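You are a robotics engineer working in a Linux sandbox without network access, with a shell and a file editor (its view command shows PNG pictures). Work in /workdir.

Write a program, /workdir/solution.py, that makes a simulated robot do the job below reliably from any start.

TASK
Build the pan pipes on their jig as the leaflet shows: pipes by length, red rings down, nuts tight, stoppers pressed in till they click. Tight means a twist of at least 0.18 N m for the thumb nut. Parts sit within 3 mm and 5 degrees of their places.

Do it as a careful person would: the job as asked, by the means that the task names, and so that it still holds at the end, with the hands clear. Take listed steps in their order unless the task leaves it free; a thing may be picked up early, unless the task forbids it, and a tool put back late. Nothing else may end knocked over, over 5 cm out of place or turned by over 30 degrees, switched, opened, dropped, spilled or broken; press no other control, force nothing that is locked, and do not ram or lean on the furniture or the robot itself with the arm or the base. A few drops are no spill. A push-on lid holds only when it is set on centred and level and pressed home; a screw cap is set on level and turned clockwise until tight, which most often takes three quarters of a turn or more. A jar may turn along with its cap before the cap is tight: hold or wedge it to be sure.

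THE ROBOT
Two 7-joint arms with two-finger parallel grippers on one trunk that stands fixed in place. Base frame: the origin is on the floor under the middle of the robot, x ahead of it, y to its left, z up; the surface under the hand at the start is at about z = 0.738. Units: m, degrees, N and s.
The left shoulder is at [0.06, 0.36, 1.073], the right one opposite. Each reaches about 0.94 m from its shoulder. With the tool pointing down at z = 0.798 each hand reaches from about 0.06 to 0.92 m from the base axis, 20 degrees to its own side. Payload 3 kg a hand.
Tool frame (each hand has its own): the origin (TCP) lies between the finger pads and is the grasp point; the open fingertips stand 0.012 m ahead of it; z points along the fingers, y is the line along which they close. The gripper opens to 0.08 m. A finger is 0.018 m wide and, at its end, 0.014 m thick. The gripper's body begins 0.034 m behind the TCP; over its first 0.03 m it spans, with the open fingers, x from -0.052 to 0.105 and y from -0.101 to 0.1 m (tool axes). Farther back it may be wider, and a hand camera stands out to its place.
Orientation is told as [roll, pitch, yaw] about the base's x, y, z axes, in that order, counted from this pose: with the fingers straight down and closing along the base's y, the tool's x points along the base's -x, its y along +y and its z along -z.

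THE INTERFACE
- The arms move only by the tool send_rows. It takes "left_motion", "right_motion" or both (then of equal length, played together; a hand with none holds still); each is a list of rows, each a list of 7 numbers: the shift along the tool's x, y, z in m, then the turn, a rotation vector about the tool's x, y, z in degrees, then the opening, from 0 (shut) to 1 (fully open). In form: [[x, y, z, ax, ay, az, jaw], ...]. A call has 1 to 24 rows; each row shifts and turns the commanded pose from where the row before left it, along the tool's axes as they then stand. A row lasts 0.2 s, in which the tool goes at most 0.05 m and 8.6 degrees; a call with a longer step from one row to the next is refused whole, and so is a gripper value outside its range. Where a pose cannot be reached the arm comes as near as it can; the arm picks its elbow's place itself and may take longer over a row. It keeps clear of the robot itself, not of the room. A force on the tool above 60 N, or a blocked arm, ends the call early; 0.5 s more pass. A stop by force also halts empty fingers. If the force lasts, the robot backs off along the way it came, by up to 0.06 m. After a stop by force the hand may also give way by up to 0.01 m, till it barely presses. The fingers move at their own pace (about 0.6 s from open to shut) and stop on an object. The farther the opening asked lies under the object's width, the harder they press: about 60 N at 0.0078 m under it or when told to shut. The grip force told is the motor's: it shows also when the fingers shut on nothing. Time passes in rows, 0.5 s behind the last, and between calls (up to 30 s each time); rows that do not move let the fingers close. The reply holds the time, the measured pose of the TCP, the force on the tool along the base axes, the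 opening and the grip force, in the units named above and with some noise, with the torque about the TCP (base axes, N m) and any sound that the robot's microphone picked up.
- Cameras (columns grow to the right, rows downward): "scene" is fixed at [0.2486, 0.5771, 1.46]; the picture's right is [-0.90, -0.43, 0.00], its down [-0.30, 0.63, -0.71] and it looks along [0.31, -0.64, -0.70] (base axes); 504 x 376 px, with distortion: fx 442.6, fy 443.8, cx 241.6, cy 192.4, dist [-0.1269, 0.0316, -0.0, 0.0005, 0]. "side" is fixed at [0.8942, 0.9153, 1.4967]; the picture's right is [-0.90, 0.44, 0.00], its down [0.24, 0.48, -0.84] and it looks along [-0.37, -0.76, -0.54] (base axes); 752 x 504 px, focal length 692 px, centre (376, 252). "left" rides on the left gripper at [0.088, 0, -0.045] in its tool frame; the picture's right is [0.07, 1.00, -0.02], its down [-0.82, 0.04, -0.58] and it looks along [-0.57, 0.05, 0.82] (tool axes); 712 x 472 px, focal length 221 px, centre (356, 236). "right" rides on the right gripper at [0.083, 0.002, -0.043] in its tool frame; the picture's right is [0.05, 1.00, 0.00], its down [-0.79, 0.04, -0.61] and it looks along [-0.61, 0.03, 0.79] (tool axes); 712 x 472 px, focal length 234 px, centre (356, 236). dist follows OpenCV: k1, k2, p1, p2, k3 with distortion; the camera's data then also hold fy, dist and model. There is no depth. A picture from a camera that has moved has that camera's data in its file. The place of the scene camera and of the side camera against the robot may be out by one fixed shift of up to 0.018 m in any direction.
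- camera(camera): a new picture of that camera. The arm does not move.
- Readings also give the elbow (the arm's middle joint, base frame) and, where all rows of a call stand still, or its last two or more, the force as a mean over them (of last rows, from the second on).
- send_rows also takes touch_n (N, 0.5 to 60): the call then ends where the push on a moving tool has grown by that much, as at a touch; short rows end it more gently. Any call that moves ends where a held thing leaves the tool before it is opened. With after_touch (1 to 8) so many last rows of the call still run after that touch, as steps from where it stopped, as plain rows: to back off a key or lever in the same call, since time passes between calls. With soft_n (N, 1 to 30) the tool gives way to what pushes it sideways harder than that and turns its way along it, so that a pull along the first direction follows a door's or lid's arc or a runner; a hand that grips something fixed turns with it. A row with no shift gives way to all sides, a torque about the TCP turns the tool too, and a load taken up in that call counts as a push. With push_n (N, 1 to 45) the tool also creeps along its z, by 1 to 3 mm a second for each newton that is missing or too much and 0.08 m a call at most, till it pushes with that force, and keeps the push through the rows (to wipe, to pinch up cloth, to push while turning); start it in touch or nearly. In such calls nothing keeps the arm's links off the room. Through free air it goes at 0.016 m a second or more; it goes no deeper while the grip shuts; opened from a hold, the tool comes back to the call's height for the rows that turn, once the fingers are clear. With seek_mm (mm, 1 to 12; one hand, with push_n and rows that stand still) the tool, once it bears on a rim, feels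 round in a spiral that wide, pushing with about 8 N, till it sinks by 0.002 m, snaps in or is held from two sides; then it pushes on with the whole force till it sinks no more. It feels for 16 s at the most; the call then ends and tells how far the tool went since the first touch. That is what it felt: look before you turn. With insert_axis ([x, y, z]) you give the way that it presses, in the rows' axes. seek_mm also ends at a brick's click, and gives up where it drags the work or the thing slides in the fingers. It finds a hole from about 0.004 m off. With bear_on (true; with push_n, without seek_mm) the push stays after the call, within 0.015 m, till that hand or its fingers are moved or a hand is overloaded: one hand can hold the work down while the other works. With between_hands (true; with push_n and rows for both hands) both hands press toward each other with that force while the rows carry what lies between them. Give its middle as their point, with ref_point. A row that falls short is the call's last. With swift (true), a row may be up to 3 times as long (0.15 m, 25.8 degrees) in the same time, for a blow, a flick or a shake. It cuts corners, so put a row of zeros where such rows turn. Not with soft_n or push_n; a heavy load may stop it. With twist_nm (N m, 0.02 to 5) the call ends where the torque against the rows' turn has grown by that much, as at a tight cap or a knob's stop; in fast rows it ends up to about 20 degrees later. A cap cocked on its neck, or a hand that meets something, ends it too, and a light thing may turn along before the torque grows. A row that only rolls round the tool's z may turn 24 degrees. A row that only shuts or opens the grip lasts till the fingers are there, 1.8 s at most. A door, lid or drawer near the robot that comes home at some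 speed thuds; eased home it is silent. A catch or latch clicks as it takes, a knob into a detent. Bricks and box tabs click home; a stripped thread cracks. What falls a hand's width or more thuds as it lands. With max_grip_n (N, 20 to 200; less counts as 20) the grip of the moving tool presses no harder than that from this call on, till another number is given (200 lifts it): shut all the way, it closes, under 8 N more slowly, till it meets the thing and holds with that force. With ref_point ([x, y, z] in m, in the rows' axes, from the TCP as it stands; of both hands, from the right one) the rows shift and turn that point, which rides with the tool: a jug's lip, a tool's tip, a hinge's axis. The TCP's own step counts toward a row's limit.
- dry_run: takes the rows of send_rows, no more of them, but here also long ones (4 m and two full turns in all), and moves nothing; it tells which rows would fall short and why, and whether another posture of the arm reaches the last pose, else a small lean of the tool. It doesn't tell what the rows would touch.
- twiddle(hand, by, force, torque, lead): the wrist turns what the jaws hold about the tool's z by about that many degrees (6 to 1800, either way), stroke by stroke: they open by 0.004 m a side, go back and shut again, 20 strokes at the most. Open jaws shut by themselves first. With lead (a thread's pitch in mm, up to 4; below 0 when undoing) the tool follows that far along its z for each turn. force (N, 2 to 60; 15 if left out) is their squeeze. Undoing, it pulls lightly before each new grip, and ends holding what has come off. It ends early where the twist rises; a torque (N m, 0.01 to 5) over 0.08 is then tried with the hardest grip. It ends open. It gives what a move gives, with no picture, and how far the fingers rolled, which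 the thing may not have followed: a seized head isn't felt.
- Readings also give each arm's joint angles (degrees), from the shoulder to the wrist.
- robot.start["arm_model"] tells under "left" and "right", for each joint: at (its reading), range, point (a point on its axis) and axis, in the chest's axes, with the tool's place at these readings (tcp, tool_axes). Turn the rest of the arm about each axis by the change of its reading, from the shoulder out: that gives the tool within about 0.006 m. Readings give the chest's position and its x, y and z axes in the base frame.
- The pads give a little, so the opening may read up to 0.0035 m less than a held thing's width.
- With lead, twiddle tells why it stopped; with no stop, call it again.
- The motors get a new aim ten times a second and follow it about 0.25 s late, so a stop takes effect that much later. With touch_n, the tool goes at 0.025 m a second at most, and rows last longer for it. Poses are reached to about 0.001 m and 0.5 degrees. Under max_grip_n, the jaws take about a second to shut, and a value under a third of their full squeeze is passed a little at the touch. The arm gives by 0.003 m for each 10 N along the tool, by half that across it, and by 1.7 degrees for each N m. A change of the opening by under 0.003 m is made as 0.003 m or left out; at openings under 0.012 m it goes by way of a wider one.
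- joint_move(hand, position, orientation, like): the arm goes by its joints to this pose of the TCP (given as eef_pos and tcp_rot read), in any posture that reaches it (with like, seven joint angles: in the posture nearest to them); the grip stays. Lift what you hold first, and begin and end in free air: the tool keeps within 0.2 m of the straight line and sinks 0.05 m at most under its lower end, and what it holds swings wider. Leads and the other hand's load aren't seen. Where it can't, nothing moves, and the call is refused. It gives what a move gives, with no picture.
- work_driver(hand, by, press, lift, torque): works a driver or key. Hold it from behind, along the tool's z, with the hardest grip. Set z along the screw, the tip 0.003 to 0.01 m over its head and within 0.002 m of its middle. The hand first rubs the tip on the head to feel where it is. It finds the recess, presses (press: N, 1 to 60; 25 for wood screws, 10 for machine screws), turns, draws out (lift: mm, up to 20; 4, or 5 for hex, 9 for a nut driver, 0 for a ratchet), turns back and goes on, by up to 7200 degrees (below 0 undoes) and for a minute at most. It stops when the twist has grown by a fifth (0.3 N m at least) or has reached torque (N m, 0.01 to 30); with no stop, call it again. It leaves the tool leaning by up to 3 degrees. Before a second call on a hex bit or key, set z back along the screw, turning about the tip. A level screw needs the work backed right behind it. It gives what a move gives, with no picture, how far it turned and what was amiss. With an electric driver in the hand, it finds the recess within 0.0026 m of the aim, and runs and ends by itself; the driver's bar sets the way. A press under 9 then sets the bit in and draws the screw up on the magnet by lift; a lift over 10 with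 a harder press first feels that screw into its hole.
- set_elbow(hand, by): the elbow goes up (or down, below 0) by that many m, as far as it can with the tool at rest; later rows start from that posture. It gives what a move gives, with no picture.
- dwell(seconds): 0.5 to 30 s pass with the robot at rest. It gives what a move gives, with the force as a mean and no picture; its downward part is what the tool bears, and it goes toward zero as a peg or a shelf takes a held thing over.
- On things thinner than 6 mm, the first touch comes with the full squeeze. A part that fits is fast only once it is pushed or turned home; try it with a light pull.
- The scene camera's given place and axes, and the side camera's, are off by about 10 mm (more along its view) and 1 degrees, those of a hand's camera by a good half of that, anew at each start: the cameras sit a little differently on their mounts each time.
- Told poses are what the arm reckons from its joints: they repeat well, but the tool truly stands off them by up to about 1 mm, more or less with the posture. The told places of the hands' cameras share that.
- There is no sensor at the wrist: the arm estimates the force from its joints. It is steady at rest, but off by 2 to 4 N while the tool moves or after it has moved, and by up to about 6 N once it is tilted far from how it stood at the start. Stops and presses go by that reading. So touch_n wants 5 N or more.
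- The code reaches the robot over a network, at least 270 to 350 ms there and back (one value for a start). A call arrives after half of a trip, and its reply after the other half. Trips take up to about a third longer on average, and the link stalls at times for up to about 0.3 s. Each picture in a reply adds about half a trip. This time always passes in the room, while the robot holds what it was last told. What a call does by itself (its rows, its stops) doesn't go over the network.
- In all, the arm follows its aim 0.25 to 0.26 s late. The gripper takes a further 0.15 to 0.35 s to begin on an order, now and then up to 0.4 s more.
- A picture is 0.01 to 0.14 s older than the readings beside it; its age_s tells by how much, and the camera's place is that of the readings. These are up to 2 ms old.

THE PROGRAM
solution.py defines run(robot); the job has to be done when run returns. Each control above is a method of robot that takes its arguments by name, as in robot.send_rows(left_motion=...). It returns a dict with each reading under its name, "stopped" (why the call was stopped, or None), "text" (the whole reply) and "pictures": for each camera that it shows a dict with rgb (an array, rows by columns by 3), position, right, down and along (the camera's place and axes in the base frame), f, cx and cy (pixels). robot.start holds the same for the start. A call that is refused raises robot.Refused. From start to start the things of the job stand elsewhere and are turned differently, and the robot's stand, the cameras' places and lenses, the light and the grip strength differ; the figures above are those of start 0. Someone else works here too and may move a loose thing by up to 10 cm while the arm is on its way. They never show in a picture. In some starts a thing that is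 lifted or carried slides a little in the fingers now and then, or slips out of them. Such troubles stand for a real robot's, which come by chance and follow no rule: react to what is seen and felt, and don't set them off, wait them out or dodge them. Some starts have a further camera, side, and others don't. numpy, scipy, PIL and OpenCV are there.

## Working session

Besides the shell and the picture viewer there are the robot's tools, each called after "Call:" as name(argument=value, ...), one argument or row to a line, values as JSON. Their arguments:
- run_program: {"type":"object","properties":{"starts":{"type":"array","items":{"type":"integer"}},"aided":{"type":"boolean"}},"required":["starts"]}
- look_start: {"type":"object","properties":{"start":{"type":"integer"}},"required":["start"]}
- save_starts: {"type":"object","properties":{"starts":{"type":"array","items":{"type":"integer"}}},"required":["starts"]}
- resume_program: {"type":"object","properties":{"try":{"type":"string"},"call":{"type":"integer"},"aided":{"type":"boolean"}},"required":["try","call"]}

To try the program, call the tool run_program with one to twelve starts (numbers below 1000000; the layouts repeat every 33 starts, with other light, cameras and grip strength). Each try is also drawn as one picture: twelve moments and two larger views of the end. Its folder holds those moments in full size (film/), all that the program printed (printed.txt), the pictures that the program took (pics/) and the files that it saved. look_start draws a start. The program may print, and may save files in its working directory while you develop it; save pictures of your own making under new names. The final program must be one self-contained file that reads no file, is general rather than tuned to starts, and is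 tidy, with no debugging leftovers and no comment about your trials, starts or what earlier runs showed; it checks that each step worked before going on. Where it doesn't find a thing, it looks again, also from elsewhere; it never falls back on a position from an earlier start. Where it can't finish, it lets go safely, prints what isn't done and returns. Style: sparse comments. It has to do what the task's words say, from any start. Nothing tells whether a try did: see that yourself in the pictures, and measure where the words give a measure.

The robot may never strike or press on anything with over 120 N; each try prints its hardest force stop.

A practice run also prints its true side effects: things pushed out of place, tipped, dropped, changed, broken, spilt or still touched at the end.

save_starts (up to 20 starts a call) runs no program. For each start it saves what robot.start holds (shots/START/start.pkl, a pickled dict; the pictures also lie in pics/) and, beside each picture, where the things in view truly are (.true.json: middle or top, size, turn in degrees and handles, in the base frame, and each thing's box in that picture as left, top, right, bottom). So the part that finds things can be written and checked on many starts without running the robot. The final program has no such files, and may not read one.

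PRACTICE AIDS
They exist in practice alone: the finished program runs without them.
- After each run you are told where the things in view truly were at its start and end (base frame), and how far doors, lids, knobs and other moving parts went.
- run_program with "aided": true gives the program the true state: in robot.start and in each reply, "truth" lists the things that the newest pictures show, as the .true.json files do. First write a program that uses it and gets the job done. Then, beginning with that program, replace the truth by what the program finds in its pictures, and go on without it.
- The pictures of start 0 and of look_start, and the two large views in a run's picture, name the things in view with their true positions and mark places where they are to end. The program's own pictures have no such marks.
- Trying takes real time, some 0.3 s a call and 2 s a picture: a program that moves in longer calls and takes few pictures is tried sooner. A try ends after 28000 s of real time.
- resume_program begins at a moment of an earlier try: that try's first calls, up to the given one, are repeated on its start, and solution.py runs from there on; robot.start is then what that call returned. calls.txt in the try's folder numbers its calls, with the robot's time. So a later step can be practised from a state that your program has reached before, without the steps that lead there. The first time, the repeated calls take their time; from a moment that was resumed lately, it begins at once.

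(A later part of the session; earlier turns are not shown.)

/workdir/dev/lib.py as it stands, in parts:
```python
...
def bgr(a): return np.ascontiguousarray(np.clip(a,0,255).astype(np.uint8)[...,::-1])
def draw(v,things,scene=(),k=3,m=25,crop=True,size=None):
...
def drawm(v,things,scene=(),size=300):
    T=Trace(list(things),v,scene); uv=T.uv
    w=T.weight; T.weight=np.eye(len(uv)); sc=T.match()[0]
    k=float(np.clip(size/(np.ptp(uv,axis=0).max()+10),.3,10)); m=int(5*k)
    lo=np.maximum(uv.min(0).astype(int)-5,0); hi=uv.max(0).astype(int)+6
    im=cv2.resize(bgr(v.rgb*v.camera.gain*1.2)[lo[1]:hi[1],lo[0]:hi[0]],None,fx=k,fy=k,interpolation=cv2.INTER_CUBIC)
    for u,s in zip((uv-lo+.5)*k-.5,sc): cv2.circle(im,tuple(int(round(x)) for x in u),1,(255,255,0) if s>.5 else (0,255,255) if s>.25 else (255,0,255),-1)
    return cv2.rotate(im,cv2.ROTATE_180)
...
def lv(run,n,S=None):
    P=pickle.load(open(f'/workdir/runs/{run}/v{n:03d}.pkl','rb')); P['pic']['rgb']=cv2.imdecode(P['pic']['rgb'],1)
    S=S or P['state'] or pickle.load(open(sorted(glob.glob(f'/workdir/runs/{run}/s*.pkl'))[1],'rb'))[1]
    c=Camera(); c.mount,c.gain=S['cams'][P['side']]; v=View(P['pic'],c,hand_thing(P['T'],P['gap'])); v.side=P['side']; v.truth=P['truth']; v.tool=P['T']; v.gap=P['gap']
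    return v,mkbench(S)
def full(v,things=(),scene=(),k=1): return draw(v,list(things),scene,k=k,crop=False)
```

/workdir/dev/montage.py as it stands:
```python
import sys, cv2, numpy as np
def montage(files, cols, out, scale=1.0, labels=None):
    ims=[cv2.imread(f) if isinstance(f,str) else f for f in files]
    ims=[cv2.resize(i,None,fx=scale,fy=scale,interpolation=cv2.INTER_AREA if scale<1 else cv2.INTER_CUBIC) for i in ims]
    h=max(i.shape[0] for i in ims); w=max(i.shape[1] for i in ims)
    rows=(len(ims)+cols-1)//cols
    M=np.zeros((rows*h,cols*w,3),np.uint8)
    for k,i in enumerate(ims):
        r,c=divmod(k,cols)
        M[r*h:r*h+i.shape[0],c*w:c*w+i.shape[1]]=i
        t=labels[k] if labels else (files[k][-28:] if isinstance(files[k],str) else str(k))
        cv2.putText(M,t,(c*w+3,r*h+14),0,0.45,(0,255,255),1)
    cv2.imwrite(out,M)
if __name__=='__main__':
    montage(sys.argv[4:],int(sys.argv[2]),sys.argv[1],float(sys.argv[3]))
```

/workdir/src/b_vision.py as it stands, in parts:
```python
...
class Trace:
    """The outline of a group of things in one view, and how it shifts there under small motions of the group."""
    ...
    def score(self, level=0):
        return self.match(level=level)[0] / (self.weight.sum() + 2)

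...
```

```bash
cd /workdir/dev; ./lg 011_start1 40 500 | grep -v "look v" | cut -c1-200 | head -80
```

```text
 122.1 #47 descend left 0.4 off [ 0.79 -0.22]
 125.6 #49 picked True [-1.03 -0.93 2.72 -0. 0.15 -0.13] gap 28.5 of 28.7
 129.2 #51 load moved [ 0.33 0.05 -0.25 0.07 -0.1 -0.03] tip [ 0.31 0.03 -0.25] score [0.66 0.66] err [0.55 1.42 1.07]
 129.2 #51 work moved True [ 0.27 -1.6 0. 0. 0. -0.24] ['0.40'] 
 132.9 #53 load moved [-0.03 0.21 0.36 0.09 0.03 0.02] tip [-0.03 0.19 0.36] score [0.65 0.65] err [0.7 1.8 0.81]
 132.9 #53 work moved True [ 0.75 -0.01 0. 0. 0. -0.02] ['0.41', '0.38'] 
 140.4 #57 descend left 1.1 off [0.11 0. ]
 140.4 #58 load moved [-0.11 -0.27 0.07 0.03 -0.09 0.19] tip [-0.13 -0.28 0.08] score [0.69 0.69] err [1.37 1.07 0.23]
 140.4 #58 inserted True [-0.15 0.15 1.07 -0.01 0.16 -0.15]
 144.5 #61 seated post band err [ 0.52 1.15 -0.84]
 144.5 #61 STEP fit the plain band real 141s
 144.5 #61 PLAN 0s ('left', 'plain band', 1, 'cost 9', 'at', [-166.0, 95.0, 9.0], '[545.4 -162.4 755.4 | -77.7 -1.7 -0.0]', 'open 40.7', 'build', '[729.5 21.2 817.7 | -85.4 0.0 0.0]')
 160.7 #69 descend left 0.2 off [-0.33 0.44]
 164.3 #71 picked True [ 0.02 -1.13 1.14 0. 0.16 -0.02] gap 28.2 of 28.7
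 168.8 #73 load moved [ 0.58 0.22 -0.21 0.17 0.12 0.03] tip [ 0.61 0.18 -0.21] score [0.65 0.65] err [0.66 1.32 0.28]
 168.8 #73 work moved True [-1.07 -0.18 0. 0. 0. -0.01] ['0.65'] err [ 0.78 0.1 -0.84]
 172.4 #75 load moved [-0.23 0.13 -0.51 0.34 0.05 0.17] tip [-0.22 0.05 -0.51] score [0.63 0.63] err [0.98 0.87 0.59]
 172.4 #75 work moved True [-0.03 -0. -0. 0. 0. -0.01] ['0.65', '0.00'] err [ 0.79 0.07 -0.84]
 182.6 #80 descend left 0.1 off [ 0.46 -0.31]
 182.6 #81 load moved [ 0.18 -0.11 0.24 0.15 -0.11 0. ] tip [ 0.15 -0.14 0.24] score [0.65 0.65] err [1.13 0.91 0.85]
 182.6 #81 inserted True [-0.2 -0.32 -0.14 0.06 0.14 -0.26]
 187.6 #84 seated plain band err [0.79 1.07 1. ]
 187.6 #84 STEP fit the right nut real 179s
 187.6 #84 PLAN 0s ('right', 'nut', 1, 'cost 6', 'at', [-272.0, 34.0, 6.0], '[615.0 -263.1 752.5 | 0.0 0.0 0.0]', 'open 36.7', 'build', '[740.2 -110.6 830.2 | 170.0 0.0 0.0]')
 212.3 #94 descend left 0.1 off [ 0.16 -0.39]
 216.3 #96 picked True [-0.21 -0.54 0.03 0. 0. 0. ] gap 22.7 of 24.7
 224.5 #99 load moved [-0.45 0.01 0.04 0.1 -2. -0.07] tip [-0.96 -0.01 0.03] score [0.76 0.76] err [-0.28 -0.21 0.24]
 224.5 #99 work moved True [-2.06 0.01 0. 0. 0. 0.3 ] ['0.46'] err [ 0.94 -0.98 1. ]
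 228.0 #101 load moved [ 0.02 -0.04 0.21 0.21 0.23 -0.2 ] tip [ 0.08 -0.09 0.21] score [0.73 0.73] err [-0.52 -0.17 -0.48]
 228.0 #101 work moved True [ 0.06 0.05 -0. 0. 0. 0.05] ['0.46', '0.31'] err [ 0.89 -0.93 1. ]
 236.4 #106 descend left 10.4 off [0.25 0.41]
 245.0 #112 descend left 10.5 off [0.46 0.47]
 253.7 #118 descend left 10.3 off [ 0.74 -0.14]
 262.3 #124 descend left 10.2 off [0.8 0.93]
 271.1 #130 descend left 10.5 off [0.01 0.3 ]
 279.8 #136 descend left 10.2 off [ 0.71 -0.22]
 288.4 #142 descend left 10.2 off [ 0.82 -0.15]
 297.3 #148 descend left 5.6 off [-0.42 0.47]
 297.3 #149 load moved [ 0.53 0.08 -0.38 0.01 -2.13 0.14] tip [-0.01 0.08 -0.42] score [0.77 0.78] err [ 0.18 -0.1 0.13]
 297.3 #149 inserted True [ 1.34 -1.29 6.05 -0.31 -1.8 -0. ]
 301.3 #152 seated nut err [ 1.08 -1.54 -5.92]
 301.3 #152 STEP tighten the right nut real 300s
 303.6 #154 work moved True [-1.06 -0.33 0. 0. 0. -0.03] ['0.45'] err [ 0.3 -1.96 1. ]
 311.4 #158 descend left 0.6 off [0.16 0.47]
 459.5 #212 seated nut err [ 2.44 -1.57 1.08]
 459.5 #212 STEP fit the left nut real 496s
 459.5 #212 PLAN 0s ('left', 'nut', 1, 'cost 10', 'at', [235.0, 19.0, 6.0], '[587.6 244.9 752.5 | 45.0 0.0 0.0]', 'open 36.7', 'build', '[719.2 147.7 830.2 | 85.0 0.0 0.0]')
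 484.4 #222 descend left 0.1 off [-0.35 0.28]
 488.6 #224 picked True [-0.67 0.63 0.45 0. 0. 0. ] gap 24.0 of 24.7
 492.7 #226 load moved [ 0.2 0.09 0.18 -0.51 -1.29 0.13] tip [-0.12 0.22 0.18] score [0.64 0.64] err [0.62 0.57 0.52]
 492.7 #226 work moved True [ 1.05 1.68 -0. 0. 0. -0.44] ['0.59'] err [-0.46 -0.05 1. ]
 496.3 #228 load moved [ 0.15 0.12 -0.45 0.07 -0.42 -0.17] tip [ 0.04 0.1 -0.46] score [0.67 0.67] err [0.66 1. 0.87]
 496.3 #228 work moved True [-0.03 -0.12 -0. 0. 0. 0.11] ['0.59', '0.52'] err [-0.33 -0.07 1. ]
 504.5 #233 descend left 11.6 off [ 1.09 -1.01]
 513.5 #239 descend left 10.8 off [ 0.67 -0.11]
 522.3 #245 descend left 6.6 off [ 0.21 -0.71]
 522.3 #246 load moved [-0.08 -0.14 -0.72 -0.12 -1.08 0.08] tip [-0.34 -0.11 -0.73] score [0.6 0.6] err [0.72 0.06 1.39]
 522.3 #246 inserted True [ 0.72 0.16 7.31 0.95 -0.87 0.01]
 526.2 #249 seated nut err [ 0.28 -0.39 -5.92]
 526.2 #249 STEP tighten the left nut real 556s
 528.7 #251 work moved True [ 0.31 -1.38 0. 0. 0. 0.09] ['0.60'] err [0.02 0.35 1. ]
 536.3 #255 descend left -0.6 off [0.49 0.59]
 538.5 #256 TROUBLE Refused('row 1 steps farther than a row can; nothing moved') Traceback (most recent call last):
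 547.7 #262 work moved True [0.04 0.26 0. 0. 0. 0. ] ['0.58'] err [0.75 0.37 1. ]
 555.1 #266 descend left 0.1 off [-0.34 0.27]
 747.1 #354 TROUBLE Refused('row 1 steps farther than a row can; nothing moved') Traceback (most recent call last):
 756.7 #359 work moved True [-1.07 0.74 -0. 0. 0. -0.13] ['0.62'] err [0.1 0.24 1. ]
 764.5 #363 descend left 0.2 off [-0.29 0.27]
 806.5 #383 TROUBLE Refused('row 1 steps farther than a row can; nothing moved') Traceback (most recent call last):
 815.8 #388 work moved True [-0.1 -0.49 -0. 0. 0. -0.2 ] ['0.59'] err [0.59 0.18 1. ]
 823.3 #392 descend left -0.7 off [-0.14 -0.1 ]
 825.6 #393 TROUBLE Refused('row 1 steps farther than a row can; nothing moved') Traceback (most recent call last):
 834.9 #399 work moved True [ 0.21 -0.05 -0. 0. 0. 0.14] ['0.56'] err [0.63 0.39 1. ]
 842.2 #403 descend left 0.1 off [-0.16 0.21]
 844.6 #404 TROUBLE Refused('row 1 steps farther than a row can; nothing moved') Traceback (most recent call last):
 853.9 #410 work moved True [-0.29 0.19 -0. 0. 0. -0.11] ['0.59'] err [0.46 0.09 1. ]
 861.6 #414 descend left 0.8 off [ 0.06 -0.3 ]
 863.8 #415 TROUBLE Refused('row 1 steps farther than a row can; nothing moved') Traceback (most recent call last):
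 863.8 #415 STEP let go real 917s
 870.6 #419 STEP bring the hands clear real 925s
```

```bash
cd /workdir/dev; ./lg 011_start8 150 1000 | grep -v "look v" | grep -v "work moved\|load moved" | cut -c1-170 | awk '{if($3=="descend"){printf "%s ", $5} else print}' | head -120
```

```text
0.1  402.0 #183 seated nut err [ 1.21 -0.98 0.42]
 402.0 #183 STEP fit the left nut real 382s
 402.0 #183 PLAN 2s ('right', 'pipe 8', 1, 'cost 12', 'at', [-291.0, -62.0, 40.0], '[541.3 -380.4 807.6 | -30.0 0.0 0.0]', 'open 29.4', 'rest', '[460.1 -69.3 807.6 | 144.
0.2  427.2 #194 picked True [-0.03 0.6 0.29 0. 0. 0. ] gap 17.4 of 17.4
0.2  442.5 #199 PLAN 2s ('right', 'pipe 4', 1, 'cost 4', 'at', [-346.0, -89.0, 67.0], '[564.0 -439.2 863.5 | 120.0 0.0 0.0]', 'open 29.4', 'rest', '[430.2 -177.1 863.5 | 144.
-0.4  465.3 #209 picked True [-0.15 -0.16 -0.07 0. 0. 0. ] gap 17.4 of 17.4
7.7  478.4 #214 PLAN 0s ('right', 'nut', 1, 'cost 11', 'at', [-320.0, -45.0, 6.0], '[521.3 -408.5 752.9 | 15.0 0.0 0.0]', 'open 37.5', 'build', '[619.0 -1.7 833.3 | 125.0 0.0
 485.4 #217 GONE [('nut', [-320.0, -45.0, 6.0])]
 485.4 #217 search [] missing ['nut']
 485.4 #217 picked False False gap 37.4 of 25.5
 489.9 #219 search [('nut', 1, [-320.0, -45.0, 6.0])] missing []
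 489.9 #219 PLAN 0s ('right', 'nut', 1, 'cost 9', 'at', [-320.0, -45.0, 6.0], '[521.4 -409.1 752.9 | 15.0 0.0 0.0]', 'open 37.5', 'build', '[619.0 -1.7 833.3 | 125.0 0.0 
 495.1 #221 GONE [('nut', [-320.0, -45.0, 6.0])]
 495.1 #221 search [] missing ['nut']
 495.1 #221 picked False False gap 36.7 of 25.5
 499.6 #223 search [('nut', 1, [-320.0, -45.0, 6.0])] missing []
 499.6 #223 PLAN 0s ('right', 'nut', 1, 'cost 9', 'at', [-320.0, -45.0, 6.0], '[521.5 -409.0 752.9 | 15.0 0.0 0.0]', 'open 37.5', 'build', '[619.0 -1.7 833.3 | 125.0 0.0 
 504.4 #225 GONE [('nut', [-320.0, -45.0, 6.0])]
 504.4 #225 search [] missing ['nut']
 504.4 #225 picked False False gap 37.1 of 25.5
 509.0 #227 search [('nut', 1, [-321.0, -45.0, 6.0])] missing []
 509.0 #227 PLAN 0s ('right', 'nut', 1, 'cost 9', 'at', [-321.0, -45.0, 6.0], '[521.7 -409.2 752.9 | 15.0 0.0 0.0]', 'open 37.5', 'build', '[619.0 -1.7 833.3 | 125.0 0.0 
 513.6 #229 GONE [('nut', [-320.0, -45.0, 6.0])]
 513.6 #229 search [] missing ['nut']
 513.6 #229 picked False False gap 36.7 of 25.5
 518.3 #231 search [('nut', 1, [-320.0, -45.0, 6.0])] missing []
 518.3 #231 PLAN 0s ('right', 'nut', 1, 'cost 9', 'at', [-320.0, -45.0, 6.0], '[521.7 -409.1 752.9 | 15.0 0.0 0.0]', 'open 37.5', 'build', '[619.0 -1.7 833.3 | 125.0 0.0 
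 523.5 #233 GONE [('nut', [-320.0, -45.0, 6.0])]
 523.5 #233 search [] missing ['nut']
 523.5 #233 picked False False gap 37.1 of 25.5
 528.2 #235 search [('nut', 1, [-320.0, -45.0, 6.0])] missing []
 528.2 #235 PLAN 0s ('right', 'nut', 1, 'cost 9', 'at', [-320.0, -45.0, 6.0], '[521.4 -409.1 752.9 | 15.0 0.0 0.0]', 'open 37.5', 'build', '[619.0 -1.7 833.3 | 125.0 0.0 
 533.4 #237 GONE [('nut', [-320.0, -45.0, 6.0])]
 533.4 #237 search [] missing ['nut']
 533.4 #237 picked False False gap 37.1 of 25.5
 538.1 #239 search [('nut', 1, [-320.0, -45.0, 6.0])] missing []
 538.1 #239 PLAN 0s ('right', 'nut', 1, 'cost 9', 'at', [-320.0, -45.0, 6.0], '[521.6 -408.8 752.9 | 15.0 0.0 0.0]', 'open 37.5', 'build', '[619.0 -1.7 833.3 | 125.0 0.0 
 542.8 #241 GONE [('nut', [-320.0, -45.0, 6.0])]
 542.8 #241 search [] missing ['nut']
 542.8 #241 picked False False gap 36.7 of 25.5
 547.4 #242 MISSED [581.3 -423.2 1006.8 | 0.0 30.0 0.0] [580.5 -424.3 1009.5 | 0.0 29.8 0.0] [-133.4 -32.6 117.3 100.8 19. 93.6 -23.4] 0.08 right_grasp_force: 0.0 right_j
 547.4 #243 search [('nut', 1, [-320.0, -45.0, 6.0])] missing []
 547.4 #243 PLAN 0s ('right', 'nut', 1, 'cost 9', 'at', [-320.0, -45.0, 6.0], '[521.5 -409.0 752.9 | 15.0 0.0 0.0]', 'open 37.5', 'build', '[619.0 -1.7 833.3 | 125.0 0.0 
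 552.6 #245 GONE [('nut', [-320.0, -45.0, 6.0])]
 552.6 #245 search [] missing ['nut']
 552.6 #245 picked False False gap 37.1 of 25.5
 552.6 #245 TROUBLE Trouble('the nut could not be taken') 
 562.1 #250 search [('nut', 1, [-321.0, -45.0, 6.0])] missing []
 562.1 #250 PLAN 0s ('right', 'nut', 1, 'cost 9', 'at', [-321.0, -45.0, 6.0], '[521.5 -409.2 752.9 | 15.0 0.0 0.0]', 'open 37.5', 'build', '[619.0 -1.7 833.3 | 125.0 0.0 
 566.8 #252 GONE [('nut', [-320.0, -46.0, 6.0])]
 566.8 #252 search [] missing ['nut']
 566.8 #252 picked False False gap 37.1 of 25.5
 571.4 #254 search [('nut', 1, [-320.0, -45.0, 6.0])] missing []
 571.4 #254 PLAN 0s ('right', 'nut', 1, 'cost 9', 'at', [-320.0, -45.0, 6.0], '[521.5 -408.9 752.9 | 15.0 0.0 0.0]', 'open 37.5', 'build', '[619.0 -1.7 833.3 | 125.0 0.0 
 576.5 #256 GONE [('nut', [-320.0, -45.0, 6.0])]
 576.5 #256 search [] missing ['nut']
 576.5 #256 picked False False gap 37.1 of 25.5
 581.2 #258 search [('nut', 1, [-320.0, -45.0, 6.0])] missing []
 581.2 #258 PLAN 0s ('right', 'nut', 1, 'cost 9', 'at', [-320.0, -45.0, 6.0], '[521.6 -408.9 752.9 | 15.0 0.0 0.0]', 'open 37.5', 'build', '[619.0 -1.7 833.3 | 125.0 0.0 
 585.9 #260 GONE [('nut', [-320.0, -45.0, 6.0])]
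 585.9 #260 search [] missing ['nut']
 585.9 #260 picked False False gap 37.1 of 25.5
 590.7 #262 search [('nut', 1, [-320.0, -45.0, 6.0])] missing []
 590.7 #262 PLAN 0s ('right', 'nut', 1, 'cost 9', 'at', [-320.0, -45.0, 6.0], '[521.7 -408.9 752.9 | 15.0 0.0 0.0]', 'open 37.5', 'build', '[619.0 -1.7 833.3 | 125.0 0.0 
 595.4 #264 GONE [('nut', [-320.0, -45.0, 6.0])]
 595.4 #264 search [] missing ['nut']
 595.4 #264 picked False False gap 38.0 of 25.5
 600.2 #266 search [('nut', 1, [-320.0, -45.0, 6.0])] missing []
 600.2 #266 PLAN 0s ('right', 'nut', 1, 'cost 9', 'at', [-320.0, -45.0, 6.0], '[521.7 -409.0 752.9 | 15.0 0.0 0.0]', 'open 37.5', 'build', '[619.0 -1.7 833.3 | 125.0 0.0 
 605.4 #268 GONE [('nut', [-320.0, -45.0, 6.0])]
 605.4 #268 search [] missing ['nut']
 605.4 #268 picked False False gap 37.1 of 25.5
 610.0 #270 search [('nut', 1, [-321.0, -45.0, 6.0])] missing []
 610.0 #270 PLAN 0s ('right', 'nut', 1, 'cost 9', 'at', [-321.0, -45.0, 6.0], '[521.7 -409.3 752.9 | 15.0 0.0 0.0]', 'open 37.5', 'build', '[619.0 -1.7 833.3 | 125.0 0.0 
 614.7 #272 GONE [('nut', [-320.0, -45.0, 6.0])]
 614.7 #272 search [] missing ['nut']
 614.7 #272 picked False False gap 37.1 of 25.5
 619.4 #274 search [('nut', 1, [-320.0, -45.0, 6.0])] missing []
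 619.4 #274 PLAN 0s ('right', 'nut', 1, 'cost 9', 'at', [-320.0, -45.0, 6.0], '[521.4 -409.0 752.9 | 15.0 0.0 0.0]', 'open 37.5', 'build', '[619.0 -1.7 833.3 | 125.0 0.0 
 624.1 #276 GONE [('nut', [-320.0, -45.0, 6.0])]
 624.1 #276 search [] missing ['nut']
 624.1 #276 picked False False gap 37.2 of 25.5
 628.7 #278 search [('nut', 1, [-321.0, -46.0, 6.0])] missing []
 628.7 #278 PLAN 0s ('right', 'nut', 1, 'cost 9', 'at', [-321.0, -46.0, 6.0], '[521.9 -409.4 752.9 | 15.0 0.0 0.0]', 'open 37.5', 'build', '[619.0 -1.7 833.3 | 125.0 0.0 
 633.8 #280 GONE [('nut', [-320.0, -45.0, 6.0])]
 633.8 #280 search [] missing ['nut']
 633.8 #280 picked False False gap 36.7 of 25.5
 638.4 #281 MISSED [581.3 -423.2 1006.8 | 0.0 30.0 0.0] [582.1 -423.5 1010.0 | -0.2 30.0 -0.1] [-133.7 -33. 117.5 100.2 19.2 94.1 -23.3] 08 right_grasp_force: 0.1 right_j
 638.4 #282 search [('nut', 1, [-320.0, -45.0, 6.0])] missing []
 638.4 #282 PLAN 0s ('right', 'nut', 1, 'cost 9', 'at', [-320.0, -45.0, 6.0], '[521.6 -408.9 752.9 | 15.0 0.0 0.0]', 'open 37.5', 'build', '[619.0 -1.7 833.3 | 125.0 0.0 
 643.6 #284 GONE [('nut', [-320.0, -46.0, 6.0])]
 643.6 #284 search [] missing ['nut']
 643.6 #284 picked False False gap 37.1 of 25.5
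 648.3 #286 search [('nut', 1, [-321.0, -45.0, 6.0])] missing []
 648.3 #286 PLAN 0s ('right', 'nut', 1, 'cost 9', 'at', [-321.0, -45.0, 6.0], '[521.4 -409.2 752.9 | 15.0 0.0 0.0]', 'open 37.5', 'build', '[619.0 -1.7 833.3 | 125.0 0.0 
 653.1 #288 GONE [('nut', [-320.0, -45.0, 6.0])]
 653.1 #288 search [] missing ['nut']
 653.1 #288 picked False False gap 37.2 of 25.5
 653.1 #288 TROUBLE Trouble('the nut could not be taken') 
 662.6 #293 search [('nut', 1, [-320.0, -45.0, 6.0])] missing []
 662.6 #293 PLAN 0s ('right', 'nut', 1, 'cost 12', 'at', [-320.0, -45.0, 6.0], '[521.4 -409.0 752.9 | 0.0 0.0 0.0]', 'open 37.5', 'build', '[619.0 -1.7 833.3 | 125.0 0.0 
 667.2 #295 GONE [('nut', [-320.0, -46.0, 6.0])]
 667.2 #295 search [] missing ['nut']
 667.2 #295 picked False False gap 36.7 of 25.5
 671.6 #297 search [('nut', 1, [-320.0, -46.0, 6.0])] missing []
 671.6 #297 PLAN 0s ('right', 'nut', 1, 'cost 14', 'at', [-320.0, -46.0, 6.0], '[521.7 -409.1 752.9 | 45.0 0.0 0.0]', 'open 37.5', 'build', '[619.0 -1.7 833.3 | 125.0 0.0
-0.0  690.7 #307 picked True [-0.2 -0.05 0.71 0. 0. 0. ] gap 24.1 of 25.5
4.8  708.4 #317 inserted True [ 0.24 -0.71 5. 1.43 -1.47 0.02]
 712.4 #320 seated nut err [ 0.08 0.34 -4.58]
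 712.4 #320 STEP tighten the left nut real 602s
0.0  853.3 #392 seated nut err [-0.03 0.27 0.42]
 853.3 #392 STEP fit the pipe 1 real 765s
 853.3 #392 PLAN 0s ('right', 'pipe 1', 1, 'cost 4', 'at', [180.0, -135.0, 101.0], '[661.9 100.2 933.5 | 90.0 0.0 0.0]', 'open 29.4', 'build', '[613.4 -53.5 955.0 | 100.0
0.8  873.1 #402 picked True [ 0.58 -0.49 -0.24 0. 0. 0. ] gap 17.2 of 17.4
57.1 57.2 57.3 57.2 57.0 57.1 57.2 57.1 57.3 57.0 57.1  975.0 #471 inserted False [-0.13 2.35 59.28 -0.14 -0.03 -0. ]
57.3 57.1 57.3 57.1 57.4 57.1 -0.4 1042.0 #516 inserted True [ 0.27 -2.12 -0.3 -0.42 -0.31 -0. ]
1046.1 #519 seated pipe 1 err [ 0.65 -0.72 0.04]
1046.1 #519 STEP fit the pipe 2 real 1014s
1046.1 #519 PLAN 0s ('right', 'pipe 2', 1, 'cost 9', 'at', [-354.0, -168.0, 90.0], '[645.2 -455.2 920.2 | 30.0 0.0 0.0]', 'open 29.4', 'build', '[611.5 -77.6 941.7 | 99.9
-0.1 1067.7 #529 picked True [ 1.23 2.53 -0.08 0. 0. 0. ] gap 17.4 of 17.4
```

View /workdir/runs/011_start8/film.png

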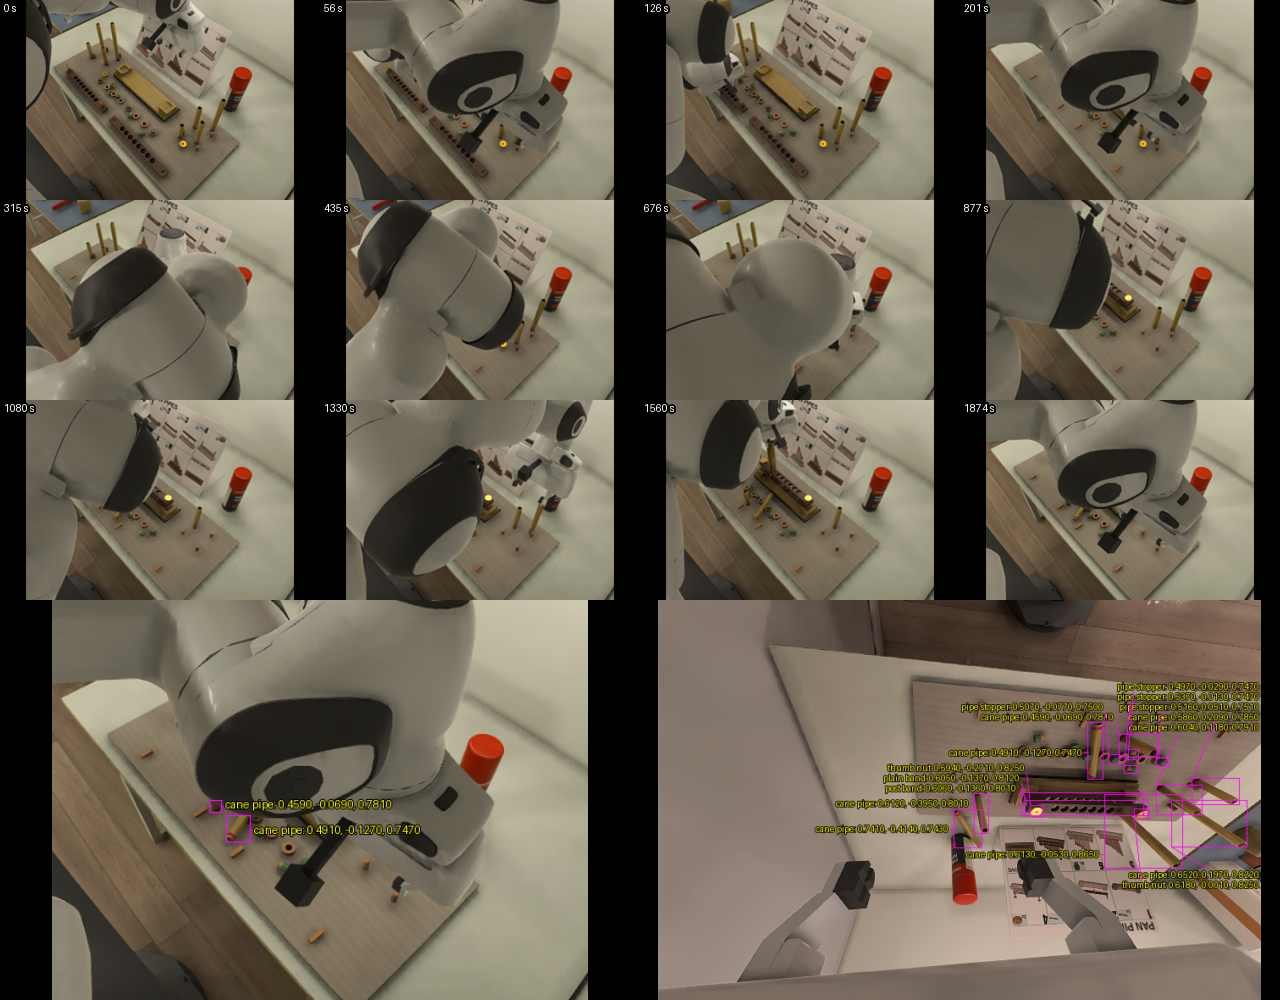

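```bash
cd /workdir/dev; ./lg 011_start8 392 700 | grep -v descend | cut -c1-170 | head -48; ./lg 011_start8 214 217 | grep look
```

```text
 853.3 #392 look v091 right tighten
 853.3 #392 seated nut err [-0.03 0.27 0.42]
 853.3 #392 STEP fit the pipe 1 real 765s
 853.3 #392 PLAN 0s ('right', 'pipe 1', 1, 'cost 4', 'at', [180.0, -135.0, 101.0], '[661.9 100.2 933.5 | 90.0 0.0 0.0]', 'open 29.4', 'build', '[613.4 -53.5 955.0 | 100.0
 858.0 #394 look v092 right observe
 861.1 #396 look v093 right observe
 873.1 #402 picked True [ 0.58 -0.49 -0.24 0. 0. 0. ] gap 17.2 of 17.4
 877.3 #404 look v094 right follow_load
 877.3 #404 load moved [-0. 0.22 0.54 0.42 0.23 -0.05] tip [ 0.78 -1.23 0.54] score [0.54 0.56] err [ 0.51 -0. -0.64]
 877.3 #404 work moved True [-0.34 -0.2 0. 0. 0. -0.06] ['0.64'] err [0.25 0.71 0.91]
 881.0 #406 look v095 right follow_load
 881.0 #406 load moved [ 0.81 0.29 0.12 -0.3 1.51 0.06] tip [5.96 1.3 0.06] score [0.53 0.53] err [ 0.88 -3.19 -0.04]
 881.0 #406 work moved True [-0.02 0.12 0. 0. 0. -0. ] ['0.64', '0.55'] err [0.13 0.7 0.91]
 975.0 #471 inserted False [-0.13 2.35 59.28 -0.14 -0.03 -0. ]
 978.1 #473 look v096 right follow_load
 978.1 #473 load moved [-0.37 -0.13 -0.51 0.08 -1.29 0.01] tip [-4.81 -0.42 -0.43] score [0.53 0.55] err [-0.18 0.28 -0.03]
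 978.1 #473 work moved True [ 0.24 -0.05 0. 0. 0. 0.05] ['0.65'] err [ 0.2 -0.06 0.91]
 981.6 #475 look v097 right follow_load
 981.6 #475 load moved [-0.33 0.1 0.34 -0.14 1.25 0.05] tip [3.93 0.6 0.28] score [0.54 0.56] err [ 0.15 -1.38 -1.2 ]
 981.6 #475 work moved True [-0.1 0.06 0. 0. 0. -0.11] ['0.64', '0.57'] err [ 0.14 -0.16 0.91]
1042.0 #516 look v098 right follow_load
1042.0 #516 load moved [ 0.36 -0.27 -0.15 0.34 0.33 -0.05] tip [ 1.5 -1.44 -0.18] score [0.52 0.57] err [ 0.6 -2.1 -0.26]
1042.0 #516 inserted True [ 0.27 -2.12 -0.3 -0.42 -0.31 -0. ]
1046.1 #519 look v099 right build_in
1046.1 #519 seated pipe 1 err [ 0.65 -0.72 0.04]
1046.1 #519 STEP fit the pipe 2 real 1014s
1046.1 #519 PLAN 0s ('right', 'pipe 2', 1, 'cost 9', 'at', [-354.0, -168.0, 90.0], '[645.2 -455.2 920.2 | 30.0 0.0 0.0]', 'open 29.4', 'build', '[611.5 -77.6 941.7 | 99.9
1052.1 #521 look v100 right observe
1055.2 #523 look v101 right observe
1067.7 #529 picked True [ 1.23 2.53 -0.08 0. 0. 0. ] gap 17.4 of 17.4
1073.1 #531 look v102 right follow_load
1073.1 #531 load moved [ 5.27 0.19 -2.74 0.6 -1.58 -0.02] tip [ 0.26 -1.7 -2.82] score [0.5 0.58] err [ 0.89 -3.35 3.27]
1073.1 #531 work moved True [0.35 0.12 0. 0. 0. 0.12] ['0.64'] err [0.05 0.2 0.91]
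1076.6 #533 look v103 right follow_load
1076.6 #533 load moved [ 0.67 0.17 -0.29 -0.14 0.11 -0.1 ] tip [ 1. 0.59 -0.29] score [0.44 0.43] err [ 0.72 -3.87 3.19]
1076.6 #533 work moved True [-0.02 0.14 0. 0. 0. 0.06] ['0.64', '0.58'] err [-0.09 0.2 0.91]
1131.4 #565 MISSED [612.5 -72.1 995.8 | 99.7 1.8 0.4] [612.0 -71.9 999.1 | 99.5 1.5 0.5] [-21.6 28.6 56.5 105. -28.1 62.5 -53.8] ht_grasp_force: 24.7 right_joint angles: 
1140.8 #572 MISSED [609.6 -72.2 995.5 | 99.8 1.2 1.1] [610.0 -72.2 999.2 | 99.9 1.6 0.5] [-21.7 28.1 56.5 105.5 -27.8 62.3 -54.3] right_grasp_force: 24.3 right_joint angl
1177.8 #599 inserted False [ 2.7 1.84 59.98 0.26 -0.17 0. ]
1182.5 #601 look v104 right follow_load
1182.5 #601 load moved [ 0.15 0.2 -1.29 -0.75 0.82 0.03] tip [ 2.72 2.53 -1.33] score [0.54 0.54] err [ 1.19 -3.43 3.61]
1182.5 #601 work moved True [ 0.14 -0.21 0. 0. 0. -0.42] ['0.63'] err [0.13 0.32 0.91]
1186.2 #603 look v105 right follow_load
1186.2 #603 load moved [ 0.49 -0.12 0.13 -0.17 0.69 -0.02] tip [2.62 0.4 0.06] score [0.48 0.48] err [ 0.9 -5.02 3.47]
1186.2 #603 work moved True [-0.04 0.09 0. 0. 0. -0.03] ['0.63', '0.53'] err [0.04 0.29 0.91]
1189.3 #605 MISSED [610.9 -69.9 995.0 | 99.8 -0.6 -0.4] [611.2 -70.5 998.6 | 99.9 -0.2 -0.5] [-20.9 26.5 54.6 106.8 -25. 59.1 -56. ] right_grasp_force: 25.0 right_joint a
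1196.2 #610 MISSED [611.5 -71.3 995.3 | 99.7 0.1 -0.3] [611.6 -70.6 998.7 | 99.3 -0.3 -0.3] [-20.7 26.6 54.3 106.5 -24.7 59.3 -55.8] right_grasp_force: 25.2 right_joint a
1198.7 #612 MISSED [610.9 -72.0 995.5 | 99.5 -0.3 -0.6] [611.0 -72.1 998.5 | 99.7 0.1 -0.6] [-20.8 26.2 54.2 107. -25. 59. -55.9] ight_grasp_force: 25.0 right_joint angle
 485.4 #217 look v046 right observe
```

```bash
cd /workdir/dev && tail -n +60 lib.py && cat > t14.py <<'EOF'
from lib import *
ims=[]
for n in (94,95,101,102):
    v,B=lv('011_start8',n)
    t=B.held[0] if B.held else [t for t in B.loose if t.kind=='pipe 2'][0]
    ims.append(drawm(v,[t],B.things,420))
v,B=lv('011_start8',46); t=[t for t in B.loose if t.kind=='nut'][0]; ims.append(drawm(v,[t],B.things,300)); print(Trace([t],v,B.things).score())
v,B=lv('011_start14',54); t=B.built[-1]; ims.append(drawm(v,[t],B.things,300)); print(Trace([t],v,B.things).score())
montage(ims,6,'/tmp/m.png')
v,B=lv('011_start8',95); a=full(v,[],[]) if 0 else cv2.rotate(bgr(v.rgb*v.camera.gain),cv2.ROTATE_180)
v,B=lv('011_start8',99); b=draw(v,B.fixed,B.things,k=1.6,crop=False)
montage([cv2.resize(a,None,fx=1.6,fy=1.6)[:,250:900],b[:,250:1100]],2,'/tmp/n.png')
EOF
OMP_NUM_THREADS=1 python3 t14.py
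```

```text
    c=Camera(); c.mount,c.gain=S['cams'][P['side']]; v=View(P['pic'],c,hand_thing(P['T'],P['gap'])); v.side=P['side']; v.truth=P['truth']; v.tool=P['T']; v.gap=P['gap']
    return v,mkbench(S)
def full(v,things=(),scene=(),k=1): return draw(v,list(things),scene,k=k,crop=False)
0.3006698806039425
0.15367854233507747
```

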